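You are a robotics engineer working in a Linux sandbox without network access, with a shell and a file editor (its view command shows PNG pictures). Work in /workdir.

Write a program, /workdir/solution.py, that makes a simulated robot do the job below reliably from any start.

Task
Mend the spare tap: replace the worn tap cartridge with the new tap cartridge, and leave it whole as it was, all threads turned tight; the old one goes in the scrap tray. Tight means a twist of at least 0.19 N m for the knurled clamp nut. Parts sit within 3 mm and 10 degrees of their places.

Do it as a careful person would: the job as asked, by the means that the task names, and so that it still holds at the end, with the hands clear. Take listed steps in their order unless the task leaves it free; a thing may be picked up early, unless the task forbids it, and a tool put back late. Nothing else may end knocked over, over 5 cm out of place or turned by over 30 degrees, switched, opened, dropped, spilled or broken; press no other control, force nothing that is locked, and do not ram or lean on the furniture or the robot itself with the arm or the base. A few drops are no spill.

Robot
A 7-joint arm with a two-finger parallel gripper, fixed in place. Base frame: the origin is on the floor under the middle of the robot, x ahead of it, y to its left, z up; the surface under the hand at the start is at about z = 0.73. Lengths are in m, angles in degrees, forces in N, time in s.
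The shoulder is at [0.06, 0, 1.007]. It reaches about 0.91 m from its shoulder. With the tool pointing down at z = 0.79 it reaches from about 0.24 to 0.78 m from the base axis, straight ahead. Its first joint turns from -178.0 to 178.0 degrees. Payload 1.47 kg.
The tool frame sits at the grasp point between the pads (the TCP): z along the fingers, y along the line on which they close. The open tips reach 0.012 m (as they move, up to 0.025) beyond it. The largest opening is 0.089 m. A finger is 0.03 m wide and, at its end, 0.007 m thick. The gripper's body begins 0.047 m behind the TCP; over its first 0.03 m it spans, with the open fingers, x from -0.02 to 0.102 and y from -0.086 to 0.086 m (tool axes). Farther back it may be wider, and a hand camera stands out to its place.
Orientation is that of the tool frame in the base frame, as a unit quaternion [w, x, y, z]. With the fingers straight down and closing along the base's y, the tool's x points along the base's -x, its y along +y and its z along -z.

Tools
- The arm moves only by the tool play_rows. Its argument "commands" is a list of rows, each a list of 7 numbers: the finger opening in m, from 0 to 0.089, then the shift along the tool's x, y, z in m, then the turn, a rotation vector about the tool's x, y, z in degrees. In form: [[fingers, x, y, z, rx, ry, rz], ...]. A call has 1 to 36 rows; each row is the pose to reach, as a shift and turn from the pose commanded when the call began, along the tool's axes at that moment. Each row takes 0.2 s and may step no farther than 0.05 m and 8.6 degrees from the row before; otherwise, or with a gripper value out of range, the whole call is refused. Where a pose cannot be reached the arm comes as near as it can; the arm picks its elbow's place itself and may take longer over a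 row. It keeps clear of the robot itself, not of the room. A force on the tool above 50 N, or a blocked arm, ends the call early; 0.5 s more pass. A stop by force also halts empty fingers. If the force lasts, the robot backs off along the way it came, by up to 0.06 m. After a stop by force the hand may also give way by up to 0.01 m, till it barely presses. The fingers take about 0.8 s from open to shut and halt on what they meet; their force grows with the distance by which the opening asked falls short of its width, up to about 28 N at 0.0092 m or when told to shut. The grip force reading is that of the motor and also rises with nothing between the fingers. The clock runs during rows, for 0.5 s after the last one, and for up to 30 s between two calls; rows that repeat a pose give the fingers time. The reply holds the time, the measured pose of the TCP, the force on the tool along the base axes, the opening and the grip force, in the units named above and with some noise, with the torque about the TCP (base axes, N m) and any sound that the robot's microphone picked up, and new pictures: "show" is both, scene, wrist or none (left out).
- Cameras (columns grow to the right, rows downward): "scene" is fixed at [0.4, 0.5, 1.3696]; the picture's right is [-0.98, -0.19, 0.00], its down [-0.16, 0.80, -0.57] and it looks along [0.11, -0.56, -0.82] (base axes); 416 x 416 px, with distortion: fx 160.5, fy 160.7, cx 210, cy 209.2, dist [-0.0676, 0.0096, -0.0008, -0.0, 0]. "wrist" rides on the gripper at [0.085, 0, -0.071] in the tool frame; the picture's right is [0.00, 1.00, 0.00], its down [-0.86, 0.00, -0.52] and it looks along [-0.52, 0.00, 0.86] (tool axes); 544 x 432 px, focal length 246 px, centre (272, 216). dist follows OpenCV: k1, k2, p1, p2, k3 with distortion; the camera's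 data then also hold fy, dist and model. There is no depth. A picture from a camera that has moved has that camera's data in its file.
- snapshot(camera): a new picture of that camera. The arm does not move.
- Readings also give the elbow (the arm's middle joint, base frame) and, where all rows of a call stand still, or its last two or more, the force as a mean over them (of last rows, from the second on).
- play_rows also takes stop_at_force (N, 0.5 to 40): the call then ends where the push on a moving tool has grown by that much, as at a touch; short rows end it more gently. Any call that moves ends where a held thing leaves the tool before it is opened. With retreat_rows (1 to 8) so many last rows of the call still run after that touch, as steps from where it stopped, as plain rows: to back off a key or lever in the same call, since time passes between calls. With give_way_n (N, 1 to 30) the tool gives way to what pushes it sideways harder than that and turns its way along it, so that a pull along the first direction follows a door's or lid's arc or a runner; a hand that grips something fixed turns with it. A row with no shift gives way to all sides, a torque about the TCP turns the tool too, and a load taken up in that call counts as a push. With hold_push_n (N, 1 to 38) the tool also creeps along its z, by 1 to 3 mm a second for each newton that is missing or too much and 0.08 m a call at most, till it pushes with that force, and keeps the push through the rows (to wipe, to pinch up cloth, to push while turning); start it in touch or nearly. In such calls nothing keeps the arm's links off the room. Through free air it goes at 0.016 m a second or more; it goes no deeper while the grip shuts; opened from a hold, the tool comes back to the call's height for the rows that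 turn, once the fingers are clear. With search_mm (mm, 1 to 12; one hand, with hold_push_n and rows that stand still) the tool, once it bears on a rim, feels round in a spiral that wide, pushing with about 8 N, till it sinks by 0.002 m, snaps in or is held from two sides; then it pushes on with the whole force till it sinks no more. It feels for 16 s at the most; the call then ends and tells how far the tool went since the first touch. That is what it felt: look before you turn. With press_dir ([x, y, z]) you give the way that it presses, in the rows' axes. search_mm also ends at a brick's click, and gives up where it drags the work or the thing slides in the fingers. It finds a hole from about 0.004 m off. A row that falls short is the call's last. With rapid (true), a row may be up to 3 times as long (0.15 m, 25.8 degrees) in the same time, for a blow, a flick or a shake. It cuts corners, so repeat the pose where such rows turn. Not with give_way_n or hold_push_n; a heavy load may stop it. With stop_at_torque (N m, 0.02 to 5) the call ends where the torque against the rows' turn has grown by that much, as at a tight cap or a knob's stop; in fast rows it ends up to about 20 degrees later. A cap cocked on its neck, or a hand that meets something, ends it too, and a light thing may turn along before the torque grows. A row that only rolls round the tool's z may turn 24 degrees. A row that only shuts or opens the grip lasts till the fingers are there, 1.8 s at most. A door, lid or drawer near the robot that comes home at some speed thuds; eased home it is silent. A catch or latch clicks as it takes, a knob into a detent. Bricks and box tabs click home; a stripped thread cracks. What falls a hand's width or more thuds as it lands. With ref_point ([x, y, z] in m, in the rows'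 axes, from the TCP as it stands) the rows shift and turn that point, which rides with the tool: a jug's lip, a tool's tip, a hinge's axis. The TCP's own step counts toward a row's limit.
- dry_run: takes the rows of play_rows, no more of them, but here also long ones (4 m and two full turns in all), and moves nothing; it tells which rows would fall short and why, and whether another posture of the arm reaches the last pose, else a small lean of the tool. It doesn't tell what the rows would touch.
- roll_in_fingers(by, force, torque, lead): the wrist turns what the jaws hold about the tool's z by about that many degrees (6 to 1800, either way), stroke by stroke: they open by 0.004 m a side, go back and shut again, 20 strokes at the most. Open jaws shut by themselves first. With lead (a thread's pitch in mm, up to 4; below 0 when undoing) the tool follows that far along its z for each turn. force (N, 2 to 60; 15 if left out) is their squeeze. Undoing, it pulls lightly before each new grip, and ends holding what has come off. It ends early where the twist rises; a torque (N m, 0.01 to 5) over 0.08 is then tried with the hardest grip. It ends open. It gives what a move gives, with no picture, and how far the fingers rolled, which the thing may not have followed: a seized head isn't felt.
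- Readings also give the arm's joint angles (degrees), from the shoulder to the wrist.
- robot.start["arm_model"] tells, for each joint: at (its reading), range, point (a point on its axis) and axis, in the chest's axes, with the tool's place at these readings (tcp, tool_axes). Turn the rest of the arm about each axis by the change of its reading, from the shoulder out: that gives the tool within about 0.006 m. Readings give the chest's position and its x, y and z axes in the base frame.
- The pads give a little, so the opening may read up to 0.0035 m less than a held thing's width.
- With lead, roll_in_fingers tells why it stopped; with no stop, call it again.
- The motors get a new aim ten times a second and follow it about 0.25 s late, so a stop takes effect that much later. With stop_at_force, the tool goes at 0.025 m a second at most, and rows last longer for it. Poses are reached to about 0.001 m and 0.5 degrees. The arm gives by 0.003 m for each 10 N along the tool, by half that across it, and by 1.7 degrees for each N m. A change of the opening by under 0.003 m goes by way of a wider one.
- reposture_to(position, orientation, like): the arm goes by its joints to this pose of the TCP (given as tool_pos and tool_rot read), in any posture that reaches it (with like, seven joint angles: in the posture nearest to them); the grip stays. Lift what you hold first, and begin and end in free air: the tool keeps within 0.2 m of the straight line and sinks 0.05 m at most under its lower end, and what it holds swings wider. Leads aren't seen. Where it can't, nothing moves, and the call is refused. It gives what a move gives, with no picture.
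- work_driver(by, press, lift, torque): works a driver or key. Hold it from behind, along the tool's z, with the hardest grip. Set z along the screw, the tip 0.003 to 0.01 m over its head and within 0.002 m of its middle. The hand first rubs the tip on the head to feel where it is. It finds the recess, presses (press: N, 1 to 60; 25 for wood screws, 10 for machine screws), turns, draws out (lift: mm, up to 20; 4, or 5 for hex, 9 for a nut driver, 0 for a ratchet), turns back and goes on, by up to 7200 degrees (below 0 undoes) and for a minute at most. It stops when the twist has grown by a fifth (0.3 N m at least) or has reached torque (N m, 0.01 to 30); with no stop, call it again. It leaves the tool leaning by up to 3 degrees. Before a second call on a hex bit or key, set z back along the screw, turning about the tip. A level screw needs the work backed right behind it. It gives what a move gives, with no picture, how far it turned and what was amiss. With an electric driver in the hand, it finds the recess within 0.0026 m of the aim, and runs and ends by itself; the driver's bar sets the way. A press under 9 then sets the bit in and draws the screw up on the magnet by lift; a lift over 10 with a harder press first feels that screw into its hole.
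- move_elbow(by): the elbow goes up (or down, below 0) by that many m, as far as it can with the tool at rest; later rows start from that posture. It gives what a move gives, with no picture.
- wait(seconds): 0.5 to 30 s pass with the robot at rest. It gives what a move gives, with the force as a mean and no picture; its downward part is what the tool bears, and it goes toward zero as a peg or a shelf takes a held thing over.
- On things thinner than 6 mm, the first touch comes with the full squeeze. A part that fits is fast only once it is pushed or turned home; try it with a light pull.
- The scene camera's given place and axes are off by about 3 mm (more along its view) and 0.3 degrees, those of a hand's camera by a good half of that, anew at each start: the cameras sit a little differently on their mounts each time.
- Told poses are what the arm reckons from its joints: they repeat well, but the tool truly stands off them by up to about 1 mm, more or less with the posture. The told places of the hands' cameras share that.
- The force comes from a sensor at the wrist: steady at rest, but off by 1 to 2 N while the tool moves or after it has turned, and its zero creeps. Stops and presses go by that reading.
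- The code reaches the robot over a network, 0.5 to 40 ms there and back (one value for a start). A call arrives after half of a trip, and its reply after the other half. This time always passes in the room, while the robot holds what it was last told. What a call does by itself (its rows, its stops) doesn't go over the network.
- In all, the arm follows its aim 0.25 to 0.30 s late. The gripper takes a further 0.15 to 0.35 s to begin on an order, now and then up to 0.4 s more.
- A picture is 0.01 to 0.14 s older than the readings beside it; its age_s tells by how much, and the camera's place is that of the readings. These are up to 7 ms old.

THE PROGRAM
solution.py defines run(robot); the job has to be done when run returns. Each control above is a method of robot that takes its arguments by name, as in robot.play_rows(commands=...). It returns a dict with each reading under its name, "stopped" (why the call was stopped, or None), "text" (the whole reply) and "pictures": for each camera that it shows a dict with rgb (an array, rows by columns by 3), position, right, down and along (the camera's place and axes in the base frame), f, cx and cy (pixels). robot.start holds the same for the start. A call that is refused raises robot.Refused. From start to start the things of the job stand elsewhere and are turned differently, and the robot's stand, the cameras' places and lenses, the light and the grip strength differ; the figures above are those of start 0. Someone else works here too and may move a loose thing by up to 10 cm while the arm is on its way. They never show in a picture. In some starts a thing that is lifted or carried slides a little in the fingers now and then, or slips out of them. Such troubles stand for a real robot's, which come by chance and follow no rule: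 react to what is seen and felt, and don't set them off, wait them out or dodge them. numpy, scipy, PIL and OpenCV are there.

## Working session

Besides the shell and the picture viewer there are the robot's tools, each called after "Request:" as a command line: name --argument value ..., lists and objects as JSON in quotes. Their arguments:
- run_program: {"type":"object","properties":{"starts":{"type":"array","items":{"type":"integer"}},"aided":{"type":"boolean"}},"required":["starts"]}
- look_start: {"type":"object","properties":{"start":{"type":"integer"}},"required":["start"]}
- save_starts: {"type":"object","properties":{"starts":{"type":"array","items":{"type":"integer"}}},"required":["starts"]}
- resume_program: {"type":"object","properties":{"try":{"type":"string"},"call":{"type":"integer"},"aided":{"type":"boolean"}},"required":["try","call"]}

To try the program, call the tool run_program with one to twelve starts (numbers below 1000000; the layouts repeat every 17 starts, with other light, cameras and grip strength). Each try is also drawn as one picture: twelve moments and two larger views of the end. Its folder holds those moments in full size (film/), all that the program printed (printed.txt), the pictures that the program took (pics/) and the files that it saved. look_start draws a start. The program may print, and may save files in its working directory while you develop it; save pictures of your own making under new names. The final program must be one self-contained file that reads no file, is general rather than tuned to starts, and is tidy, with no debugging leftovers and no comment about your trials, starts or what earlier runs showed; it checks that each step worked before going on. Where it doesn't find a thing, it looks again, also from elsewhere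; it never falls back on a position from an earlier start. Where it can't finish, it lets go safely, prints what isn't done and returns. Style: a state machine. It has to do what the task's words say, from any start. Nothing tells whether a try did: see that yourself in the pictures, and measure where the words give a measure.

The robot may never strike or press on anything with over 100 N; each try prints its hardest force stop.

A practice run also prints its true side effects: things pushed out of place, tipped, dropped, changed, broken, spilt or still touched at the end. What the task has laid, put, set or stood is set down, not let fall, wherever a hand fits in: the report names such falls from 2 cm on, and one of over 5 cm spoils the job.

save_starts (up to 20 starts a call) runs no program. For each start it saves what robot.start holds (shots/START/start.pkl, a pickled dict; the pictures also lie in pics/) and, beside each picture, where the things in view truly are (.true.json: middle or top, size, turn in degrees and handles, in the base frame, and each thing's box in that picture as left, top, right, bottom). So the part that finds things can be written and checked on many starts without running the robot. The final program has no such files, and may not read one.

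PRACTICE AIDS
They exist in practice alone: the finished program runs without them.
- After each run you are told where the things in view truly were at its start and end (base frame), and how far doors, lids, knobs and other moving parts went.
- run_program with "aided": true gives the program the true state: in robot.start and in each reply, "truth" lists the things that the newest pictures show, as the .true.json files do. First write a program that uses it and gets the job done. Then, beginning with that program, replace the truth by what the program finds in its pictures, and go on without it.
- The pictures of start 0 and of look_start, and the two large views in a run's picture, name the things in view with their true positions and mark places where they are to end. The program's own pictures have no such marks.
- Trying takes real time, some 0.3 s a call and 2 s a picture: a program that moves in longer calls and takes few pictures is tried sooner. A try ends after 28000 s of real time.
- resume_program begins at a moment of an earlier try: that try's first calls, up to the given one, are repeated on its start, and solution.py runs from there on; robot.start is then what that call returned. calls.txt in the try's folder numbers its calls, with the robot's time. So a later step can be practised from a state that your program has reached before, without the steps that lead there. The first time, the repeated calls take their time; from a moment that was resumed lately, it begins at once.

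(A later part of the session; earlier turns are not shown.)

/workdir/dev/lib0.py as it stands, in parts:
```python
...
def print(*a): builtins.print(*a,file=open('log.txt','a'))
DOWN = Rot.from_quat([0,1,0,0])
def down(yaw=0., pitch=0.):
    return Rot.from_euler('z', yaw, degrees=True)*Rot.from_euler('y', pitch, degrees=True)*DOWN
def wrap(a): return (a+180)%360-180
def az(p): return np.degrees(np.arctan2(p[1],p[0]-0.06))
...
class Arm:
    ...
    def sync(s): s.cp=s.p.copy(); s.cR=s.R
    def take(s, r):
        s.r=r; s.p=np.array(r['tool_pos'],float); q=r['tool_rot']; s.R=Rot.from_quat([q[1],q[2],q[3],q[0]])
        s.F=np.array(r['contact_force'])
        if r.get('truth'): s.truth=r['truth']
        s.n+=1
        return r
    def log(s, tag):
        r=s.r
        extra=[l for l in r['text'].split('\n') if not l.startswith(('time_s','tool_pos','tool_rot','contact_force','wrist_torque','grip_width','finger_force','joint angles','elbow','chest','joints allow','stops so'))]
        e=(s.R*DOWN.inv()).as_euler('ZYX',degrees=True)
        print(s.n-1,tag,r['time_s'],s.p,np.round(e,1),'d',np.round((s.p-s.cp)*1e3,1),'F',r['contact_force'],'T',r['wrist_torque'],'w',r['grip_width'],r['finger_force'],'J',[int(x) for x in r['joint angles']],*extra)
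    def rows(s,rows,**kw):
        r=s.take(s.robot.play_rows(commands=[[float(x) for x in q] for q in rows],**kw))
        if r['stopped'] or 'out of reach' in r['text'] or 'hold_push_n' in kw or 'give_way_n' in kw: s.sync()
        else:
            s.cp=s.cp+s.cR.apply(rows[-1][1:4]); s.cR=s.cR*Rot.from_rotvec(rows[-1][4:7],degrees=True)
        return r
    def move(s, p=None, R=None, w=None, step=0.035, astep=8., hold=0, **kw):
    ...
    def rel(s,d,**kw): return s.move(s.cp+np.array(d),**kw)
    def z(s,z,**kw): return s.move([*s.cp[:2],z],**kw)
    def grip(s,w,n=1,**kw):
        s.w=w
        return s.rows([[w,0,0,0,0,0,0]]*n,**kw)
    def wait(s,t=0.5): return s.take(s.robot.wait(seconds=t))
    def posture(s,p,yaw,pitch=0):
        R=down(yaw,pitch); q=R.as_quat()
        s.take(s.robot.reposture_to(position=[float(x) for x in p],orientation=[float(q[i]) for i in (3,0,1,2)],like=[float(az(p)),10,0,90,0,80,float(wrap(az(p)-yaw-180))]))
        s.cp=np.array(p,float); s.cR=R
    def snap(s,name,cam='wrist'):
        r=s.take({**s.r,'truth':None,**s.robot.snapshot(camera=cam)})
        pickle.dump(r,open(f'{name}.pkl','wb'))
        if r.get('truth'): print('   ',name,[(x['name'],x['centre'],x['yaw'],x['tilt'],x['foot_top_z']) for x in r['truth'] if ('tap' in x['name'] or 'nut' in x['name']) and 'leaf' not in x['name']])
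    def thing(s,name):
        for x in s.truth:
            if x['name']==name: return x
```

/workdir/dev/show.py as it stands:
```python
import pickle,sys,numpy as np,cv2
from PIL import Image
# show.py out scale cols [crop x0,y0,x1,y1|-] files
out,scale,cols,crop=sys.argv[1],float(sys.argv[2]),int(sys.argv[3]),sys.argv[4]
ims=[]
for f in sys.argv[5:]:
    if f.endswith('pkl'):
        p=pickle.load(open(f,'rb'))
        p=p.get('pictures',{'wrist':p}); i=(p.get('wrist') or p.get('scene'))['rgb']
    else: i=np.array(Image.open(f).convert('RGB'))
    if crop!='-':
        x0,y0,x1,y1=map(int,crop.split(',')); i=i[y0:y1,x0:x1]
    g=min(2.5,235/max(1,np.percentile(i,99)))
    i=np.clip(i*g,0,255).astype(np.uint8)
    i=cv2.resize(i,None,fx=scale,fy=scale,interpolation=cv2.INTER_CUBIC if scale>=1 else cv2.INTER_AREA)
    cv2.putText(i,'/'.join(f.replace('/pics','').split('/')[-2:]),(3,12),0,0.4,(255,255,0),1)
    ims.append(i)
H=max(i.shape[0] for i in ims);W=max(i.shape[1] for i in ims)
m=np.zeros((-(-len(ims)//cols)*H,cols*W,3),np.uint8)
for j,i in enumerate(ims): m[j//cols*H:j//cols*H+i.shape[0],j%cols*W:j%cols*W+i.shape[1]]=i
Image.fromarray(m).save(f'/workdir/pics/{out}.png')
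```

View /workdir/pics/a.png

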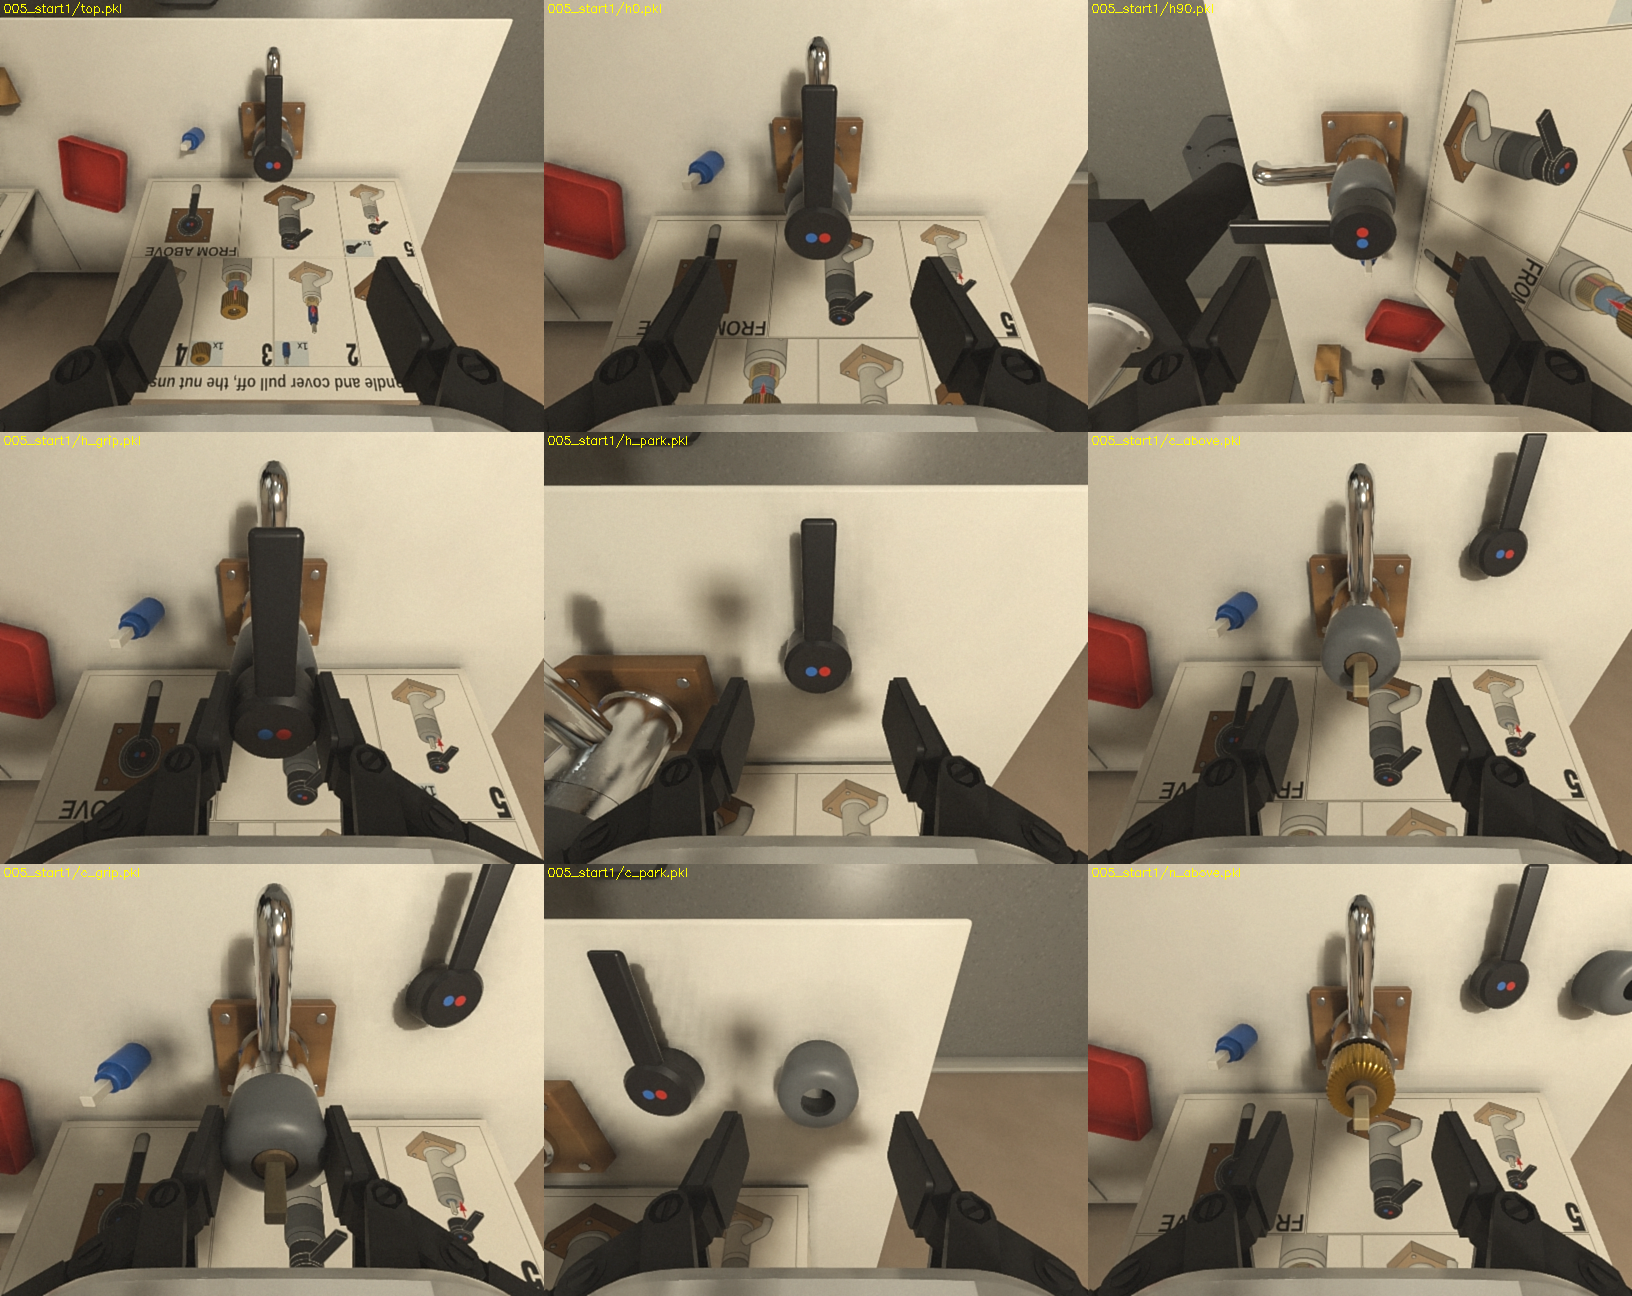

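Request:
resume_program --try "runs/005_start1" --call 71 --aided true

```text
start 1: the program ran to its end; ended at 158 s after 11 calls; force stops 0; side effects: tr nut is still touched; picture: runs/006_start1/film.png
truly, at the start (base frame, m): tap cartridge middle [0.493, 0.181, 0.764], turned -3.0 degrees; tap cover middle [0.485, 0.3, 0.836], turned -90.0 degrees; tap handle middle [0.456, 0.3, 0.873], turned -90.0 degrees; scrap top [0.556, 0.009, 0.734], turned -109.0 degrees; pump barrel middle [0.425, -0.085, 0.792], turned 0.0 degrees; valve ball middle [0.425, -0.136, 0.761], turned 0.0 degrees; scrap tray middle [0.556, 0.009, 0.742], turned -109.0 degrees; drying block middle [0.425, -0.151, 0.752], turned 90.0 degrees; pump spring middle [0.425, -0.176, 0.749], turned 0.0 degrees; tap leaflet middle [0.658, 0.301, 0.863], turned -90.0 degrees
truly, at the end (base frame, m): tap cartridge middle [0.493, 0.181, 0.764], turned -3.0 degrees; knurled clamp nut middle [0.485, 0.3, 0.837], turned -71.0 degrees; tap cover middle [0.44, 0.52, 0.748], turned -90.0 degrees; tap handle middle [0.412, 0.42, 0.743], turned -90.0 degrees; worn tap cartridge middle [0.483, 0.3, 0.842], turned -90.0 degrees; scrap top [0.556, 0.009, 0.734], turned -109.0 degrees; tap leaflet middle [0.658, 0.301, 0.863], turned -90.0 degrees; scrap tray middle [0.556, 0.009, 0.742], turned -109.0 degrees; pump barrel middle [0.425, -0.085, 0.792], turned 0.0 degrees; drying block middle [0.425, -0.151, 0.752], turned 90.0 degrees
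```

```bash
cd /workdir; cat > dev/last <<'E'
#!/bin/bash
ls -d /workdir/runs/*/ | tail -1
E
chmod +x dev/last; cat $(dev/last)/log.txt | sed "s/('tap cartridge', [^)]*), //"
```

```text
2 dn 84.5 [0.4849 0.2997 0.8503] [0.  0.  0.1] d [-0.1 -0.3  0.3] F [0.5, -0.2, 0.1] T [0.03, 0.07, 0.01] w 0.06 0.1 J [31, 17, 4, 114, -1, 47, -143]
    n_open [('knurled clamp nut', [0.485, 0.3, 0.834], -90.0, 0, [0.821, 0.848]), ('tap cover', [0.44, 0.52, 0.748], -90.0, 0, [0.73, 0.765]), ('tap handle', [0.412, 0.42, 0.743], -90.0, 0, [0.73, 0.756]), ('worn tap cartridge', [0.483, 0.3, 0.842], -90.0, 0, [0.808, 0.876])]
4 grip 86.4 [0.4849 0.2999 0.8505] [0.  0.  0.1] d [-0.1 -0.1  0.5] F [0.1, 0.0, 0.0] T [0.02, 0.0, 0.01] w 0.0423 27.6 J [31, 17, 4, 114, -1, 47, -143] mean force: [0.22, 0.05, 0.03]
    n_grip [('knurled clamp nut', [0.485, 0.3, 0.834], -90.0, 0, [0.821, 0.848]), ('tap cover', [0.44, 0.52, 0.748], -90.0, 0, [0.73, 0.765]), ('tap handle', [0.412, 0.42, 0.743], -90.0, 0, [0.73, 0.756]), ('worn tap cartridge', [0.483, 0.3, 0.842], -90.0, 0, [0.808, 0.876])]
6 roll 152.4 [0.4847 0.2998 0.8545] [19.3  0.1  0.4] d [-0.3 -0.2  4.5] F [0.1, -0.2, -0.2] T [0.03, 0.01, 0.0] w 0.0637 0.0 J [8, 19, 28, 114, -11, 48, -156] mean force: [0.15, -0.11, -0.25] fingers rolled: -740.0 strokes: 5
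    n_r1 [('knurled clamp nut', [0.485, 0.3, 0.837], -71.0, 0, [0.824, 0.851]), ('tap cover', [0.44, 0.52, 0.748], -90.0, 0, [0.73, 0.765]), ('tap handle', [0.412, 0.42, 0.743], -90.0, 0, [0.73, 0.756]), ('worn tap cartridge', [0.483, 0.3, 0.842], -90.0, 0, [0.808, 0.876])]
taken
8 pull 154.1 [0.4846 0.2999 0.8556] [19.3  0.1  0.4] d [-0.1  0.1  0.1] F [0.2, 0.1, -0.4] T [-0.02, 0.01, 0.01] w 0.0423 27.9 J [8, 19, 28, 114, -11, 49, -156] mean force: [0.15, 0.02, -0.32]
9 pull 156.1 [0.4846 0.2999 0.8556] [19.3  0.1  0.4] d [-0.1  0.1 -0.9] F [1.1, 1.0, -3.2] T [-0.02, -0.05, 0.01] w 0.0423 27.7 J [8, 19, 28, 114, -11, 49, -156] mean force: [0.85, 0.7, -1.19]
10 pull 157.3 [0.4846 0.2999 0.8556] [19.3  0.1  0.4] d [-0.1  0.1 -1.9] F [1.2, 0.9, -6.4] T [0.0, -0.03, 0.02] w 0.0423 27.7 J [8, 19, 29, 114, -11, 49, -156] mean force: [1.51, 1.15, -6.01]
11 pull 158.5 [0.4846 0.2999 0.8556] [19.5  0.1  0.4] d [-0.1  0.1 -2.9] F [1.2, 1.0, -9.5] T [-0.01, -0.05, 0.02] w 0.0423 28.2 J [8, 19, 29, 114, -11, 49, -156] mean force: [1.5, 1.15, -9.05]
```

```bash
cd /workdir; python3 - <<'E'
s=open('dev/lib0.py').read()
s=s.replace("def snap(s,name,cam='wrist'):","def snap(s,name,which='zzz',cam='wrist'):")
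s=s.replace("if r.get('truth'): print('   ',name,","if r.get('truth') and which!='zzz': print('   ',name,").replace("if ('tap' in x['name'] or 'nut' in x['name']) and 'leaf' not in x['name']","if which in x['name']")
open('dev/lib0.py','w').write(s)
E
cat dev/lib0.py > solution.py; cat >> solution.py <<'E'
def run(robot):
    a=Arm(robot)
    T=np.array([0.485,0.3])
    a.rows([[0,0,0,0.003,0,0,0]]); a.sync(); a.log('relax')
    for i in range(3):
        a.take(robot.roll_in_fingers(by=-720,force=25,torque=0.6,lead=-1.5)); a.log('roll'); a.sync(); a.snap(f'n_r{i}','nut')
        if a.r['grip_width']<0.045: break
    a.w=0
    for i in range(4):
        a.rel([0,0,0.001],hold=2); a.log('pull')
    a.z(0.92,stop_at_force=5); a.log('up'); a.move(R=down(0)); a.snap('n_held','nut')
    a.move([0.41,0.18,0.92]); a.z(0.775); a.log('pre'); a.z(0.745,step=0.002,stop_at_force=3); a.log('set')
    a.grip(0.06); a.log('open'); a.snap('n_rel','nut'); a.z(0.81); a.snap('n_park'); a.z(0.92); a.move([*T,0.92]); a.z(0.90,hold=2,w=0.03); a.snap('w_above')
    a.z(0.877,step=0.01,stop_at_force=5); a.log('dn');a.snap('w_open')
    a.grip(0); a.log('grip'); a.snap('w_grip','worn')
    for i in range(5):
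        a.rel([0,0,0.0015],hold=2); a.log('pull')
    a.z(0.925,stop_at_force=10); a.log('up'); a.snap('w_held','worn')
    a.move([0.556,0.009,0.925],down(-30)); a.z(0.83); a.z(0.79,step=0.002,stop_at_force=3); a.log('set'); a.grip(0.04); a.z(0.85); a.snap('w_park','worn')
    a.z(0.92); a.move([*T,0.92],down(0)); a.z(0.87,hold=2); a.snap('seat')
    a.z(0.92); a.move([0.493,0.1825,0.92],down(-3)); a.z(0.83,hold=2); a.snap('new_above')
E
```

```text
(no output)
```

Request:
resume_program --try "runs/006_start1" --call 82 --aided true

```text
start 1: the program crashed; ended at 279 s after 35 calls; force stops 0; side effects: none; picture: runs/007_start1/film.png
truly, at the start (base frame, m): tap cartridge middle [0.493, 0.181, 0.764], turned -3.0 degrees; tap cover middle [0.485, 0.3, 0.836], turned -90.0 degrees; tap handle middle [0.456, 0.3, 0.873], turned -90.0 degrees; scrap top [0.556, 0.009, 0.734], turned -109.0 degrees; pump barrel middle [0.425, -0.085, 0.792], turned 0.0 degrees; valve ball middle [0.425, -0.136, 0.761], turned 0.0 degrees; scrap tray middle [0.556, 0.009, 0.742], turned -109.0 degrees; drying block middle [0.425, -0.151, 0.752], turned 90.0 degrees; pump spring middle [0.425, -0.176, 0.749], turned 0.0 degrees; tap leaflet middle [0.658, 0.301, 0.863], turned -90.0 degrees
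truly, at the end (base frame, m): tap cartridge middle [0.492, 0.182, 0.764], turned -9.0 degrees; knurled clamp nut middle [0.412, 0.18, 0.743], turned 89.0 degrees; tap cover middle [0.44, 0.52, 0.748], turned -90.0 degrees; tap handle middle [0.412, 0.42, 0.743], turned -90.0 degrees; worn tap cartridge middle [0.493, 0.158, 0.744], turned -51.0 degrees; scrap top [0.556, 0.009, 0.734], turned -109.0 degrees; scrap tray middle [0.556, 0.009, 0.742], turned -109.0 degrees; pump barrel middle [0.425, -0.085, 0.792], turned 0.0 degrees; pump head middle [0.52, -0.176, 0.741], turned 0.0 degrees; valve ball middle [0.425, -0.136, 0.761], turned 0.0 degrees; drying block middle [0.425, -0.151, 0.752], turned 90.0 degrees; pump spring middle [0.425, -0.176, 0.749], turned 0.0 degrees; pump piston middle [0.425, -0.22, 0.759], turned 0.0 degrees; tap leaflet middle [0.658, 0.301, 0.863], turned -90.0 degrees; dispenser leaflet middle [0.679, -0.32, 0.863], turned -90.0 degrees; dispenser jar middle [0.45, -0.32, 0.782], turned -90.0 degrees
Traceback (most recent call last):
  File "solution.py", line 80, in run
    a.move([0.556,0.009,0.925],down(-30)); a.z(0.83); a.z(0.79,step=0.002,stop_at_force=3); a.log('set'); a.grip(0.04); a.z(0.85); a.snap('w_park','worn')
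    ~~~~~~^^^^^^^^^^^^^^^^^^^^^^^^^^^^^^^
  File "solution.py", line 43, in move
    if 'out of reach' in r['text'] or (r['stopped'] and not kw): s.log('BAD'); raise RuntimeError('short')
                                                                               ^^^^^^^^^^^^^^^^^^^^^^^^^^^
RuntimeError: short
```

```bash
cd /workdir; tail -3 runs/006_start1/calls.txt; cat $(dev/last)/log.txt | sed "s/('tap cartridge', [^)]*), //"
```

```text
80 156.1 s play_rows
81 157.3 s play_rows
82 158.5 s play_rows
1 relax 159.2 [0.4845 0.2999 0.8556] [19.3  0.   0.5] d [0. 0. 0.] F [-1.2, -0.8, -0.3] T [-0.03, 0.02, 0.02] w 0.0423 27.7 J [8, 19, 29, 114, -11, 49, -156]
2 roll 225.6 [0.4854 0.3002 0.8606] [19.2  0.6 -0.4] d [0.9 0.3 5. ] F [0.1, -0.1, -0.5] T [0.01, 0.0, 0.01] w 0.0637 0.1 J [2, 20, 36, 112, -15, 51, -153] mean force: [0.02, -0.13, -0.6] fingers rolled: -720.0 strokes: 5
    n_r0 [('knurled clamp nut', [0.485, 0.3, 0.84], -71.0, 0, [0.827, 0.854])]
4 roll 244.0 [0.4844 0.3001 0.8663] [49.5  0.4 -0.2] d [-1.  -0.1  5.7] F [0.4, 0.1, -1.9] T [0.0, 0.0, -0.02] w 0.0423 28.1 J [-14, 26, 55, 112, -27, 55, -175] fingers rolled: -210.0 strokes: 2 stopped: it has come off its thread and is still held
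    n_r1 [('knurled clamp nut', [0.485, 0.301, 0.846], 139.0, 1, [0.832, 0.86])]
6 pull 245.2 [0.4845 0.3001 0.8672] [49.5  0.4 -0.2] d [ 0.1  0.  -0.1] F [0.2, 0.2, -2.0] T [-0.02, -0.02, -0.02] w 0.0423 27.6 J [-14, 26, 55, 112, -26, 55, -175] mean force: [0.2, 0.19, -2.05]
7 pull 246.4 [0.4845 0.3003 0.8678] [49.5  0.4 -0.2] d [ 0.1  0.2 -0.5] F [0.2, 0.2, -2.1] T [-0.02, -0.03, -0.01] w 0.0423 27.6 J [-14, 26, 55, 112, -26, 55, -175] mean force: [0.13, 0.16, -2.15]
8 pull 247.6 [0.4844 0.3004 0.8686] [49.5  0.4 -0.2] d [ 0.   0.3 -0.7] F [0.0, 0.1, -2.1] T [0.0, -0.04, -0.01] w 0.0423 28.0 J [-14, 26, 55, 112, -26, 55, -175] mean force: [0.09, 0.16, -2.1]
9 pull 248.8 [0.4846 0.3004 0.8694] [49.5  0.4 -0.2] d [ 0.2  0.3 -0.9] F [0.2, 0.1, -1.9] T [-0.01, 0.0, 0.0] w 0.0423 28.1 J [-14, 26, 55, 112, -26, 55, -175] mean force: [0.15, 0.09, -1.85]
10 up 251.3 [0.4846 0.2999 0.9196] [49.5  0.4 -0.2] d [ 0.2 -0.2 -0.4] F [-0.5, 0.1, -0.4] T [-0.02, -0.09, -0.01] w 0.0423 27.4 J [-22, 25, 66, 108, -26, 63, -175]
    n_held [('knurled clamp nut', [0.486, 0.3, 0.9], 90.0, 1, [0.886, 0.914])]
14 pre 256.5 [0.411  0.1797 0.7751] [0.3 0.1 0. ] d [ 1.  -0.3  0.1] F [-0.4, -0.2, 0.3] T [0.03, -0.01, 0.02] w 0.0423 27.3 J [-29, 14, 54, 143, -23, 29, -136]
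15 set 258.6 [0.4107 0.1798 0.7636] [0.3 0.  0. ] d [0. 0. 0.] F [0.2, 0.0, 0.0] T [-0.01, -0.01, 0.0] w 0.0423 27.7 J [-27, 16, 50, 143, -27, 28, -133] stopped in row 8: the force on the tool changed by as much as was asked; the commanded pose now lies on the row's line, as far along as the tool got
16 open 259.8 [0.4107 0.1798 0.7636] [0.3 0.  0. ] d [0. 0. 0.] F [-0.1, -0.1, 0.0] T [0.01, -0.01, 0.0] w 0.0596 0.0 J [-27, 16, 50, 143, -27, 28, -133] mean force: [0.05, -0.08, -0.06]
    n_rel [('knurled clamp nut', [0.412, 0.18, 0.743], 89.0, 0, [0.73, 0.757])]
24 dn 266.5 [0.4848 0.2999 0.8776] [ 0.2  0.2 -0.1] d [-0.2 -0.1  0.6] F [-0.2, 0.0, -0.4] T [0.0, -0.03, 0.0] w 0.0297 0.1 J [-17, 27, 58, 111, -27, 56, -125]
26 grip 267.9 [0.4856 0.3003 0.8796] [ 0.3 -0.   0.1] d [0.6 0.3 2.6] F [-0.3, 0.5, 3.1] T [0.0, 0.06, -0.01] w 0.008 28.0 J [-17, 27, 59, 111, -27, 56, -125] mean force: [-0.1, 0.09, 1.59]
    w_grip [('worn tap cartridge', [0.483, 0.3, 0.842], -89.0, 0, [0.808, 0.876])]
28 pull 269.1 [0.4857 0.2996 0.8796] [ 0.3 -0.   0.1] d [ 0.7 -0.4  1.1] F [0.1, 0.7, 2.2] T [0.05, 0.02, -0.01] w 0.008 28.3 J [-17, 26, 59, 111, -27, 56, -126] mean force: [0.03, 0.68, 1.9]
29 pull 270.3 [0.4854 0.2997 0.8804] [0.3 0.  0. ] d [ 0.4 -0.3  0.4] F [-0.1, 0.2, -0.5] T [-0.03, -0.02, -0.01] w 0.008 27.7 J [-17, 26, 59, 111, -27, 57, -126] mean force: [-0.02, 0.24, -0.52]
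30 pull 271.4 [0.4855 0.2994 0.8818] [0.3 0.  0. ] d [ 0.5 -0.6  0.3] F [0.2, -0.1, -0.3] T [0.01, 0.03, -0.01] w 0.008 27.9 J [-17, 26, 59, 111, -27, 57, -126] mean force: [0.0, -0.06, -0.5]
31 pull 272.6 [0.4856 0.2995 0.8827] [0.3 0.  0. ] d [ 0.6 -0.5 -0.3] F [0.1, -0.1, -0.7] T [0.02, 0.02, 0.0] w 0.008 27.9 J [-17, 26, 59, 111, -27, 57, -126] mean force: [0.23, -0.2, -0.56]
32 pull 273.8 [0.4854 0.2998 0.8849] [0.3 0.  0. ] d [ 0.4 -0.2  0.4] F [-0.2, -0.1, -0.5] T [0.02, -0.03, 0.0] w 0.008 28.0 J [-18, 26, 59, 111, -27, 57, -126] mean force: [-0.15, -0.08, -0.5]
33 up 276.0 [0.4852 0.2997 0.9252] [0.2 0.  0. ] d [ 0.2 -0.3  0.2] F [0.5, 0.2, -0.4] T [-0.03, 0.06, 0.0] w 0.008 28.0 J [-20, 22, 62, 108, -22, 62, -128]
    w_held [('worn tap cartridge', [0.483, 0.3, 0.888], -89.0, 0, [0.854, 0.922])]
35 BAD 278.9 [0.5554 0.0081 0.9249] [-29.9   0.    0. ] d [0. 0. 0.] F [0.2, 0.4, 0.5] T [-0.06, 0.05, 0.02] w 0.0 22.7 J [-51, 12, 56, 115, -12, 58, -140] heard: thud stopped in row 9: the held thing left the tool; the commanded pose is now the measured one
```

```bash
cd /workdir; ls runs/007_start1/film; python3 dev/show.py a 2 3 136,100,408,380 runs/006_start1/n_grip.pkl runs/007_start1/{n_held,n_park,w_above,w_grip,w_held}.pkl
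```

```text
00_80s.png
01_86s.png
02_86s.png
03_152s.png
04_226s.png
05_226s.png
06_244s.png
07_244s.png
08_259s.png
09_273s.png
10_273s.png
11_279s.png
```

View /workdir/pics/a.png

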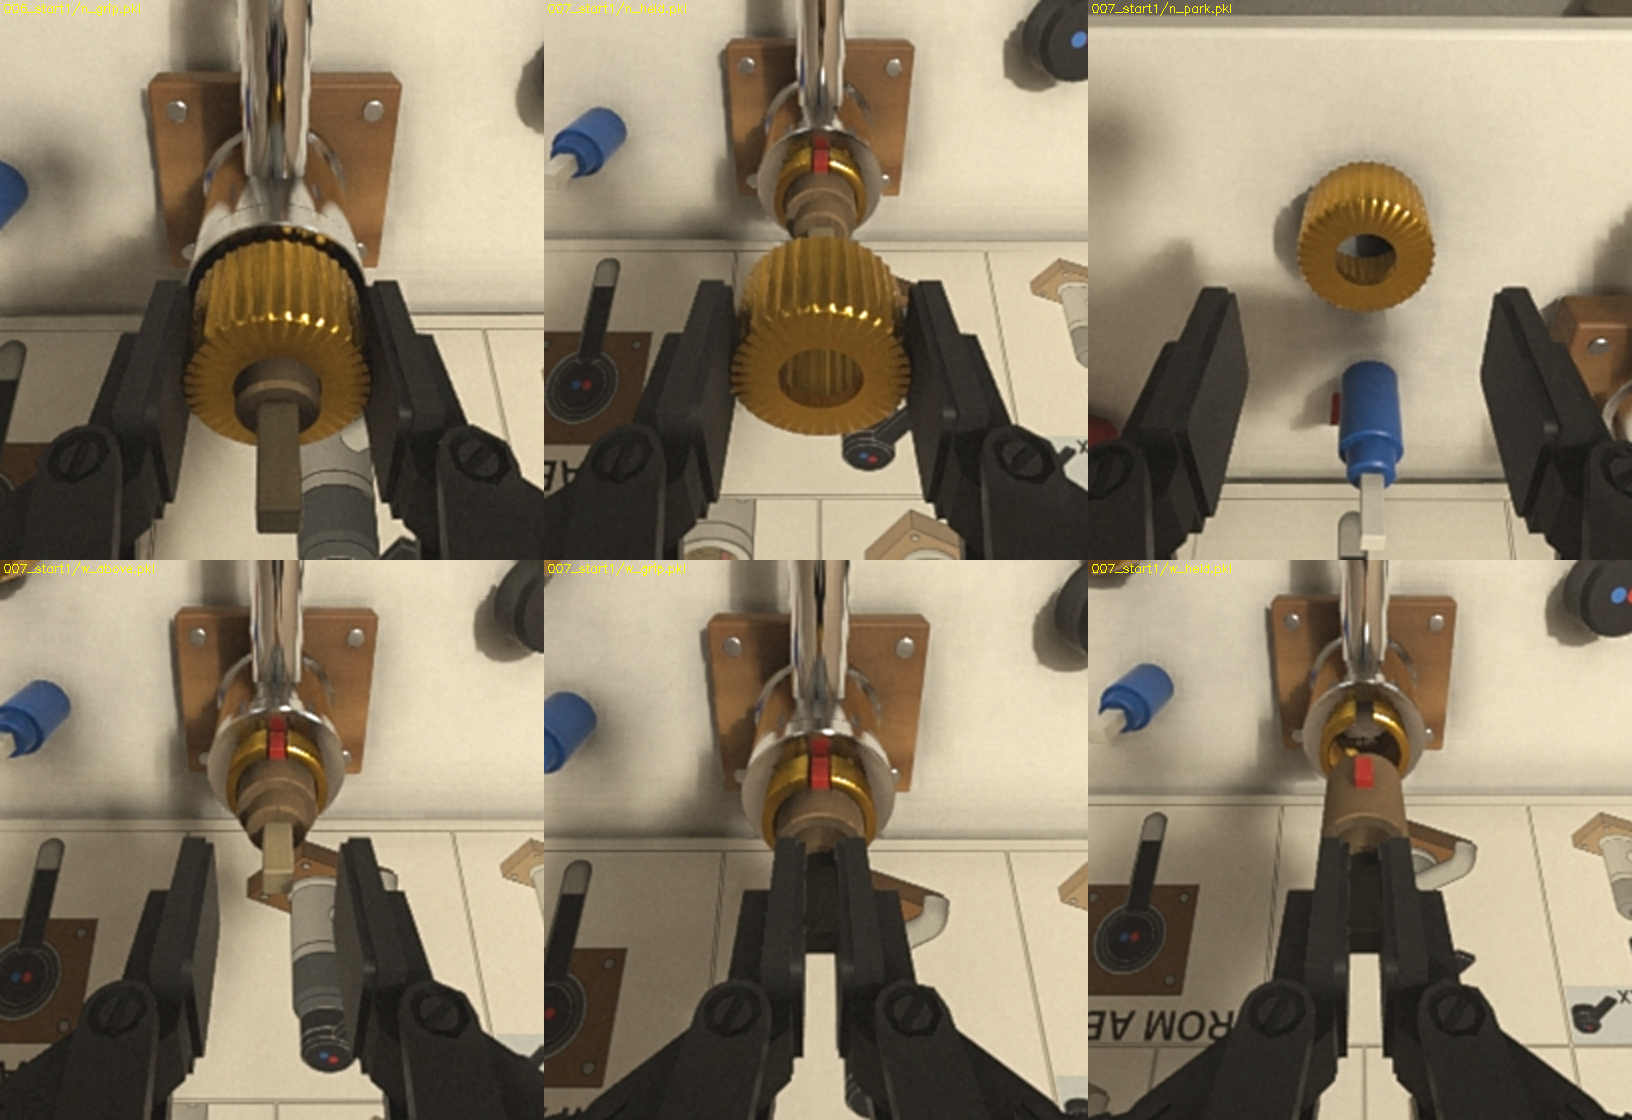

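View /workdir/runs/007_start1/film.png

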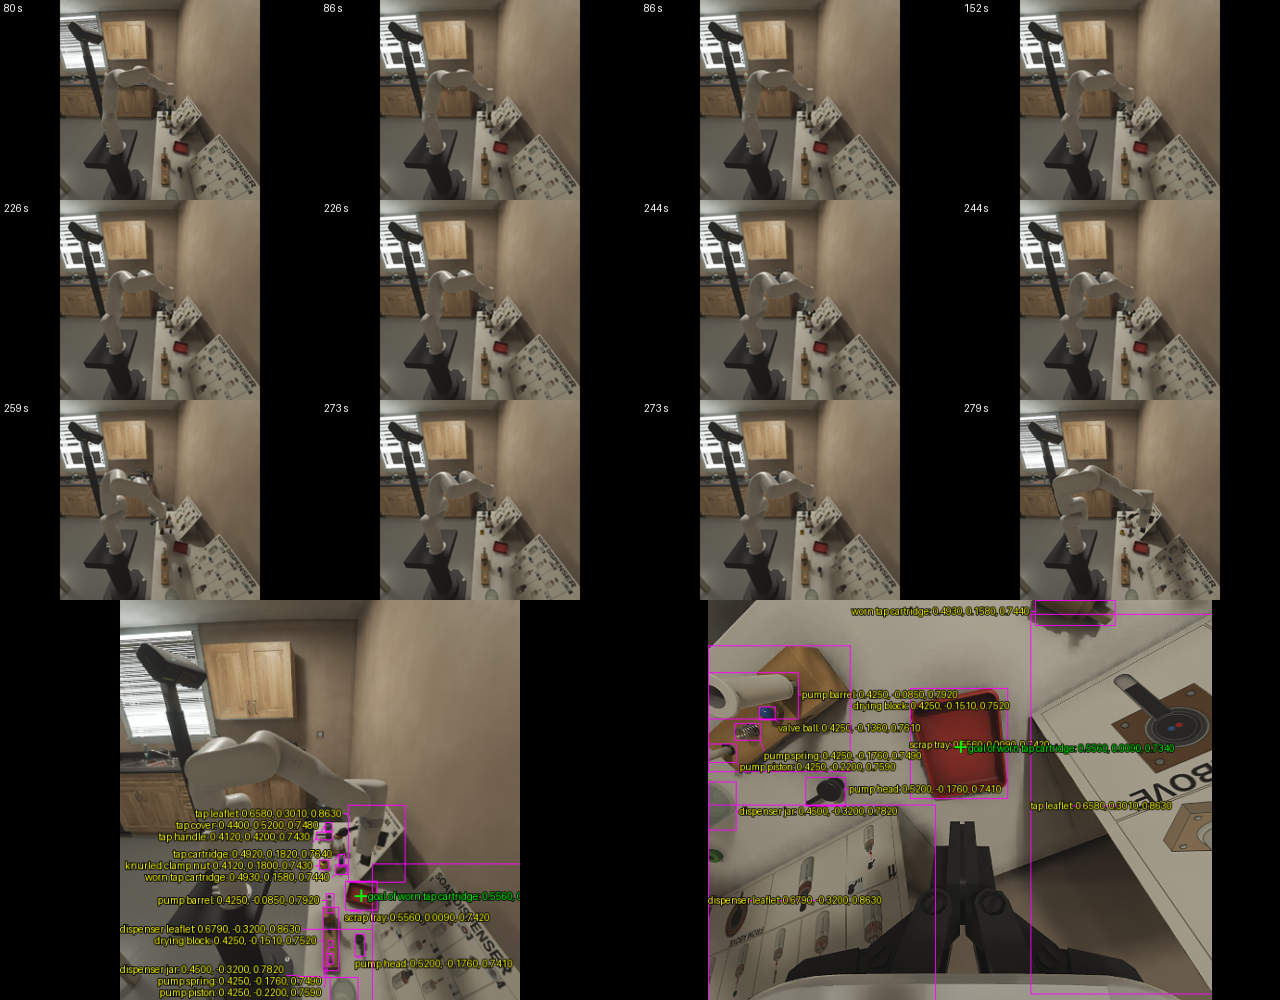

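```bash
cd /workdir; cat dev/lib0.py > solution.py; cat >> solution.py <<'E'
def run(robot):
    a=Arm(robot)
    T=np.array([0.485,0.3])
    a.grip(0.035)
    a.posture([0.49,0.2,0.95],0)
    a.move([*T,0.92],down(0)); a.z(0.87,hold=2); a.snap('seat')
    a.z(0.92); a.move([0.4923,0.1835,0.92],down(-9)); a.z(0.83,hold=2); a.snap('new_above','cartridge')
    a.z(0.804,step=0.01); a.grip(0); a.log('grip'); a.snap('new_grip','cartridge')
    a.z(0.92); a.move([*T,0.92],down(0),hold=2); a.snap('new_held','cartridge')
    a.z(0.875,step=0.002,stop_at_force=3); a.log('ins'); a.snap('new_in','cartridge')
    a.z(0.875,step=0.001,stop_at_force=8); a.log('ins'); a.snap('new_in','cartridge')
    a.grip(0.06); a.z(0.92); a.move([0.412,0.18,0.92]); a.z(0.759,step=0.01); a.grip(0); a.log('grip'); a.z(0.92); a.move([*T,0.92],down(-90),hold=2); a.snap('n_held','nut')
    a.z(0.85,step=0.002,stop_at_force=4); a.log('ins'); a.snap('n_on','nut')
    a.z(0.85,step=0.001,stop_at_force=6); a.log('ins'); a.snap('n_on','nut')
    for i in range(4):
        a.take(robot.roll_in_fingers(by=720,force=25,torque=0.3,lead=1.5)); a.log('roll'); a.sync(); a.snap(f'n_r{i}','nut')
        if 'stopped' in a.r['text']: break
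    a.w=0.065
    a.z(0.92); a.posture([*T,0.95],0); a.move([0.44,0.52,0.92]); a.z(0.764,step=0.01); a.grip(0); a.log('grip'); a.z(0.925); a.move([*T,0.925],hold=2); a.snap('c_held','cover')
    a.z(0.845,step=0.002,stop_at_force=3); a.log('ins'); a.snap('c_on','cover')
    a.z(0.845,step=0.001,stop_at_force=12); a.log('ins'); a.snap('c_on','cover')
    a.grip(0.065); a.z(0.92); a.move([0.441,0.42,0.92]); a.z(0.755,step=0.01); a.grip(0); a.log('grip'); a.z(0.92); a.move([*T,0.92],hold=2); a.snap('h_held','handle')
    a.z(0.875,step=0.002,stop_at_force=3); a.log('ins'); a.snap('h_on','handle')
    a.z(0.875,step=0.001,stop_at_force=12); a.log('ins'); a.snap('h_on','handle')
    a.grip(0.065); a.z(0.98)
E
tail -1 runs/007_start1/calls.txt
```

```text
117 278.9 s play_rows
```

Request:
resume_program --try "runs/007_start1" --call 117 --aided true

```text
start 1: the program crashed; ended at 311 s after 25 calls; force stops 0; side effects: tr worn was dropped, not set down; picture: runs/008_start1/film.png
truly, at the start (base frame, m): tap cartridge middle [0.493, 0.181, 0.764], turned -3.0 degrees; tap cover middle [0.485, 0.3, 0.836], turned -90.0 degrees; tap handle middle [0.456, 0.3, 0.873], turned -90.0 degrees; scrap top [0.556, 0.009, 0.734], turned -109.0 degrees; pump barrel middle [0.425, -0.085, 0.792], turned 0.0 degrees; valve ball middle [0.425, -0.136, 0.761], turned 0.0 degrees; scrap tray middle [0.556, 0.009, 0.742], turned -109.0 degrees; drying block middle [0.425, -0.151, 0.752], turned 90.0 degrees; pump spring middle [0.425, -0.176, 0.749], turned 0.0 degrees; tap leaflet middle [0.658, 0.301, 0.863], turned -90.0 degrees
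truly, at the end (base frame, m): tap cartridge middle [0.485, 0.302, 0.854], turned 1.0 degrees; knurled clamp nut middle [0.41, 0.085, 0.743], turned -90.0 degrees; tap handle middle [0.412, 0.42, 0.743], turned -90.0 degrees; worn tap cartridge middle [0.554, 0.009, 0.768], turned -120.0 degrees; scrap top [0.556, 0.009, 0.734], turned -109.0 degrees; pump barrel middle [0.425, -0.085, 0.792], turned 0.0 degrees; scrap tray middle [0.556, 0.009, 0.742], turned -109.0 degrees; tap leaflet middle [0.658, 0.301, 0.863], turned -90.0 degrees; drying block middle [0.425, -0.151, 0.752], turned 90.0 degrees; pump spring middle [0.425, -0.176, 0.749], turned 0.0 degrees; pump head middle [0.52, -0.176, 0.741], turned 0.0 degrees; pump piston middle [0.425, -0.22, 0.759], turned 0.0 degrees
Traceback (most recent call last):
  File "solution.py", line 73, in run
    a.grip(0.06); a.z(0.92); a.move([0.412,0.18,0.92]); a.z(0.759,step=0.01); a.grip(0); a.log('grip'); a.z(0.92); a.move([*T,0.92],down(-90),hold=2); a.snap('n_held','nut')
                                                                                                        ~~~^^^^^^
  File "solution.py", line 46, in z
    def z(s,z,**kw): return s.move([*s.cp[:2],z],**kw)
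                            ~~~~~~^^^^^^^^^^^^^^^^^^^^
  File "solution.py", line 43, in move
    if 'out of reach' in r['text'] or (r['stopped'] and not kw): s.log('BAD'); raise RuntimeError('short')
                                                                               ^^^^^^^^^^^^^^^^^^^^^^^^^^^
RuntimeError: short
```

```bash
cd /workdir; cat $(dev/last)/log.txt | sed "s/the force on the tool changed by as much as was asked; the commanded pose now lies on the row's line, as far along as the tool got/TOUCH/"
```

```text
    new_above [('tap cartridge', [0.493, 0.181, 0.764], -3.0, 0, [0.73, 0.798]), ('worn tap cartridge', [0.554, 0.009, 0.768], -120.0, 0, [0.734, 0.802])]
11 grip 290.7 [0.4924 0.1831 0.8039] [-8.8 -0.1  0. ] d [ 0.1 -0.4 -0.1] F [0.2, 0.2, 0.4] T [-0.03, 0.03, 0.0] w 0.008 27.5 J [2, 15, 20, 128, -9, 37, -141] mean force: [0.22, 0.1, 0.41]
    new_grip [('tap cartridge', [0.493, 0.181, 0.764], -8.0, 0, [0.73, 0.798]), ('worn tap cartridge', [0.554, 0.009, 0.768], -120.0, 0, [0.734, 0.802])]
    new_held [('tap cartridge', [0.485, 0.298, 0.88], 1.0, 0, [0.846, 0.914]), ('worn tap cartridge', [0.554, 0.009, 0.768], -120.0, 0, [0.734, 0.802])]
16 ins 297.3 [0.4851 0.3    0.8957] [ 0.1  0.  -0.1] d [0. 0. 0.] F [-0.3, 0.2, 0.4] T [-0.01, -0.04, 0.0] w 0.008 28.4 J [9, 15, 27, 111, -8, 55, -138] stopped in row 15: TOUCH
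    new_in [('tap cartridge', [0.486, 0.298, 0.856], 1.0, 0, [0.822, 0.89]), ('worn tap cartridge', [0.554, 0.009, 0.768], -120.0, 0, [0.734, 0.802])]
18 ins 299.3 [0.4851 0.3004 0.8956] [ 0.1  0.1 -0.3] d [0. 0. 0.] F [-0.4, -0.1, 0.4] T [0.03, 0.0, -0.01] w 0.008 27.8 J [9, 15, 27, 111, -9, 55, -138] stopped in row 7: TOUCH
    new_in [('tap cartridge', [0.486, 0.299, 0.856], 0.0, 1, [0.822, 0.89]), ('worn tap cartridge', [0.554, 0.009, 0.768], -120.0, 0, [0.734, 0.802])]
24 grip 308.9 [0.4121 0.1806 0.758 ] [0.1 0.1 0. ] d [ 0.1  0.6 -1. ] F [0.1, -0.1, 0.2] T [0.03, 0.02, 0.0] w 0.0423 27.5 J [4, 12, 21, 144, -10, 24, -145] mean force: [0.13, -0.04, 0.2]
25 BAD 311.1 [0.4114 0.1795 0.919 ] [0.2 0.2 0. ] d [0. 0. 0.] F [0.0, -0.1, -0.1] T [0.01, 0.01, 0.0] w 0.0 20.9 J [3, -11, 23, 136, 5, 54, -157] stopped in row 5: the held thing left the tool; the commanded pose is now the measured one
```

View /workdir/runs/008_start1/film.png

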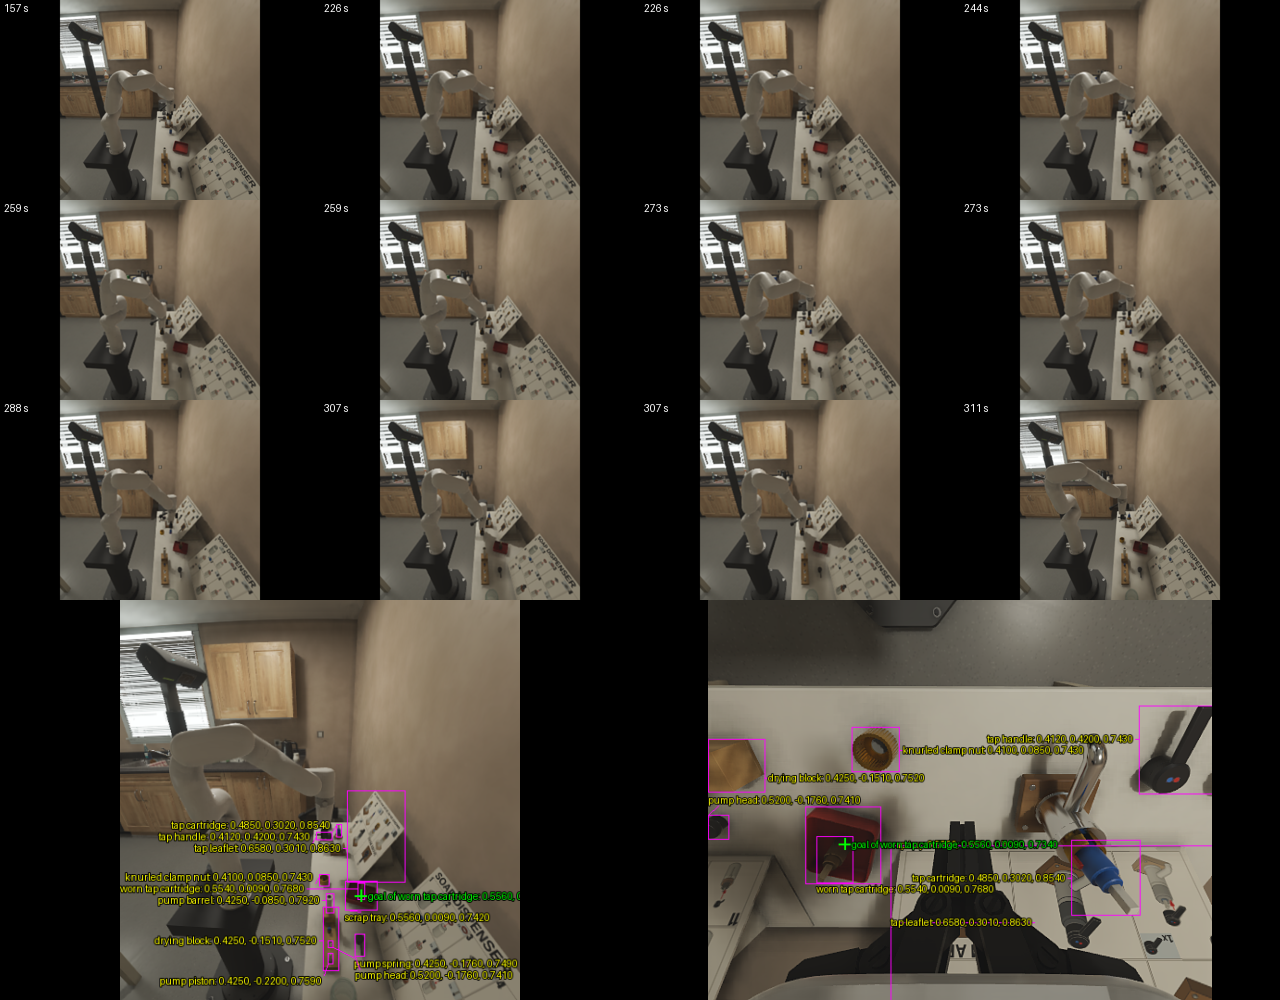

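```bash
cd /workdir; cat dev/lib0.py > solution.py; cat > dev/aided1.py <<'E'
N={'h':'tap handle','c':'tap cover','n':'knurled clamp nut','w':'worn tap cartridge','k':'tap cartridge'}
def run(robot):
    a=Arm(robot)
    try: job(a,robot)
    except RuntimeError:
        a.sync(); a.wait(2); a.move([*a.cp[:2],1.0],w=0.085); a.snap('fail',N[a.cur]); a.snap('fail2',N[a.cur],'scene')
def job(a,robot):
    T=np.array(a.thing('tap cover')['centre'])[:2]; Y=a.thing('tap cover')['yaw']+90
    K=a.thing('tap cartridge'); S=a.thing('scrap')
    def u(d): return np.array([np.cos(np.radians(d)),np.sin(np.radians(d))])
    obs=[np.array(K['centre'][:2]),np.array(S['top'][:2])]; spots=[]
    for v in (0.1,-0.1,0.17,-0.17,0.24,-0.24,0.3):
        p=T-0.04*u(Y)+v*u(Y+90)
        if np.linalg.norm(p-obs[0])>0.065 and np.linalg.norm(p-obs[1])>0.11 and np.hypot(p[0]-0.06,p[1])<0.72: spots.append(p)
    if len(spots)<3: spots.append(T-0.1*u(Y)-0.07*u(Y+90))
    def go(p,yaw,z=0.925):
        y0=(a.cR*DOWN.inv()).as_euler('ZYX',degrees=True)[0]
        j0=a.r['joint angles'][6]; j1=wrap(az(p)-yaw-180); d=wrap(yaw-y0); want=(az(p)-az(a.cp))-(j1-j0); d+=360*round((want-d)/360)
        n=int(abs(d)//150)+1; p0=a.cp.copy()
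        for i in range(n): a.move(p0+(np.array([*p,z])-p0)*(i+1)/n,down(y0+d*(i+1)/n),step=0.02,hold=1)
    def inhand(tag):
        x=a.thing(N[a.cur])
        if x: print('    inhand',a.cur,tag,np.round(a.R.inv().apply(np.array(x['centre'])-a.p)*1e3,1),'tilt',x['tilt'],'yaw',round(wrap(x['yaw']-(a.R*DOWN.inv()).as_euler('ZYX',degrees=True)[0])),'w',a.r['grip_width'],a.r['finger_force'])
    def grab(c,z,w):
        a.cur=c; a.grip(w); a.z(z,step=0.015,hold=1); a.grip(0); a.snap(c+'_grip%d'%a.n); inhand('grip')
    def park(p,z,yaw):
        a.z(0.925,step=0.01); inhand('up'); go(p,yaw); inhand('over'); a.z(z+0.015,step=0.02); inhand('low'); a.snap(a.cur+'_low'); a.z(z-0.01,step=0.002,stop_at_force=3); a.grip(a.r['grip_width']+0.02); a.z(0.81+(z>0.78)*0.03); a.snap(a.cur+'_park'); a.z(0.925)
    a.cur='h'
    a.posture([*T,1.05],Y); a.snap('top'); a.z(0.93,hold=2); a.snap('h0')
    a.move(R=down(Y-90),hold=2); a.snap('h90'); a.move(R=down(Y-179),hold=2); a.snap('h180'); a.move(R=down(Y))
    grab('h',0.885,0.06); park(spots[0],0.755,Y); go(T,Y)
    grab('c',0.848,0.07); park(spots[1],0.760,Y); go(T,az(T)-180)
    grab('n',0.848,0.06)
    for i in range(5):
        a.take(robot.roll_in_fingers(by=-720,force=25,torque=0.6,lead=-1.5)); a.log('roll'); a.sync()
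        if a.r['grip_width']<0.045: break
    inhand('off'); z=a.thing(N['n'])['foot_top_z'][0]
    park(spots[2],0.73+a.p[2]-z,Y); a.posture([*T,0.95],Y)
    grab('w',0.881,0.03); park(S['top'][:2],0.807,az(S['top'])-30)
    a.snap('x'); go(K['centre'][:2],az(K['centre'])-30); a.snap('k_above'); K=a.thing(N['k'])
    p=np.array(K['centre'][:2])-0.0017*u(K['yaw']-90); g=K['yaw']+90; k=0
    if abs(wrap(az(p)-g))<25: k=-90
    go(p,g+k); a.z(0.84,hold=2); a.snap('k_park')
    def fit(z,yaw,f):
        a.z(0.925,step=0.01); inhand('up'); go(T,yaw); a.snap(a.cur+'_over'); inhand('over')
        a.z(z-0.004,step=0.002,stop_at_force=3); a.log('ins'); inhand('in'); print('       ',a.thing(N[a.cur]))
        a.z(z-0.006,step=0.001,stop_at_force=f); a.log('ins'); print('       ',a.thing(N[a.cur]))
    grab('k',0.803,0.035); fit(0.881,Y+k,6); a.grip(0.035); a.z(0.925)
    def find(c,p):
        go(p,Y); a.snap(c+'_above'); x=a.thing(N[c]); q=np.array(x['centre'][:2]); y=Y
        if c=='h': y=x['yaw']+90; q=q+0.029*u(y)
        print('    found',c,np.round((q-p)*1e3),x['yaw'],x['tilt']); go(q,y)
    find('n',spots[2]); grab('n',0.757,0.06); fit(0.854,az(T)-180,6)
    for i in range(5):
        a.take(robot.roll_in_fingers(by=720,force=25,torque=0.3,lead=1.5)); a.log('roll'); a.sync(); print('       ',a.thing(N[a.cur]))
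        if 'stopped' in a.r['text']: break
    a.w=0.065; a.z(0.925); a.snap('n_on'); a.posture([*T,0.95],Y)
    find('c',spots[1]); grab('c',0.760,0.07); fit(0.848,Y,12); a.grip(0.07); a.z(0.925)
    find('h',spots[0]); grab('h',0.755,0.06); fit(0.885,Y,12); a.grip(0.06); a.z(1.0); a.snap('end','t')
E
cat dev/aided1.py >> solution.py; cat > dev/lg <<'E'
#!/bin/bash
sed "s/the force on the tool changed by as much as was asked; the commanded pose now lies on the row's line, as far along as the tool got/TOUCH/; s/'size': [^]]*], //; s/'name': //; s/; the commanded pose is now the measured one//" "$@"
E
chmod +x dev/lg
```

```text
(no output)
```

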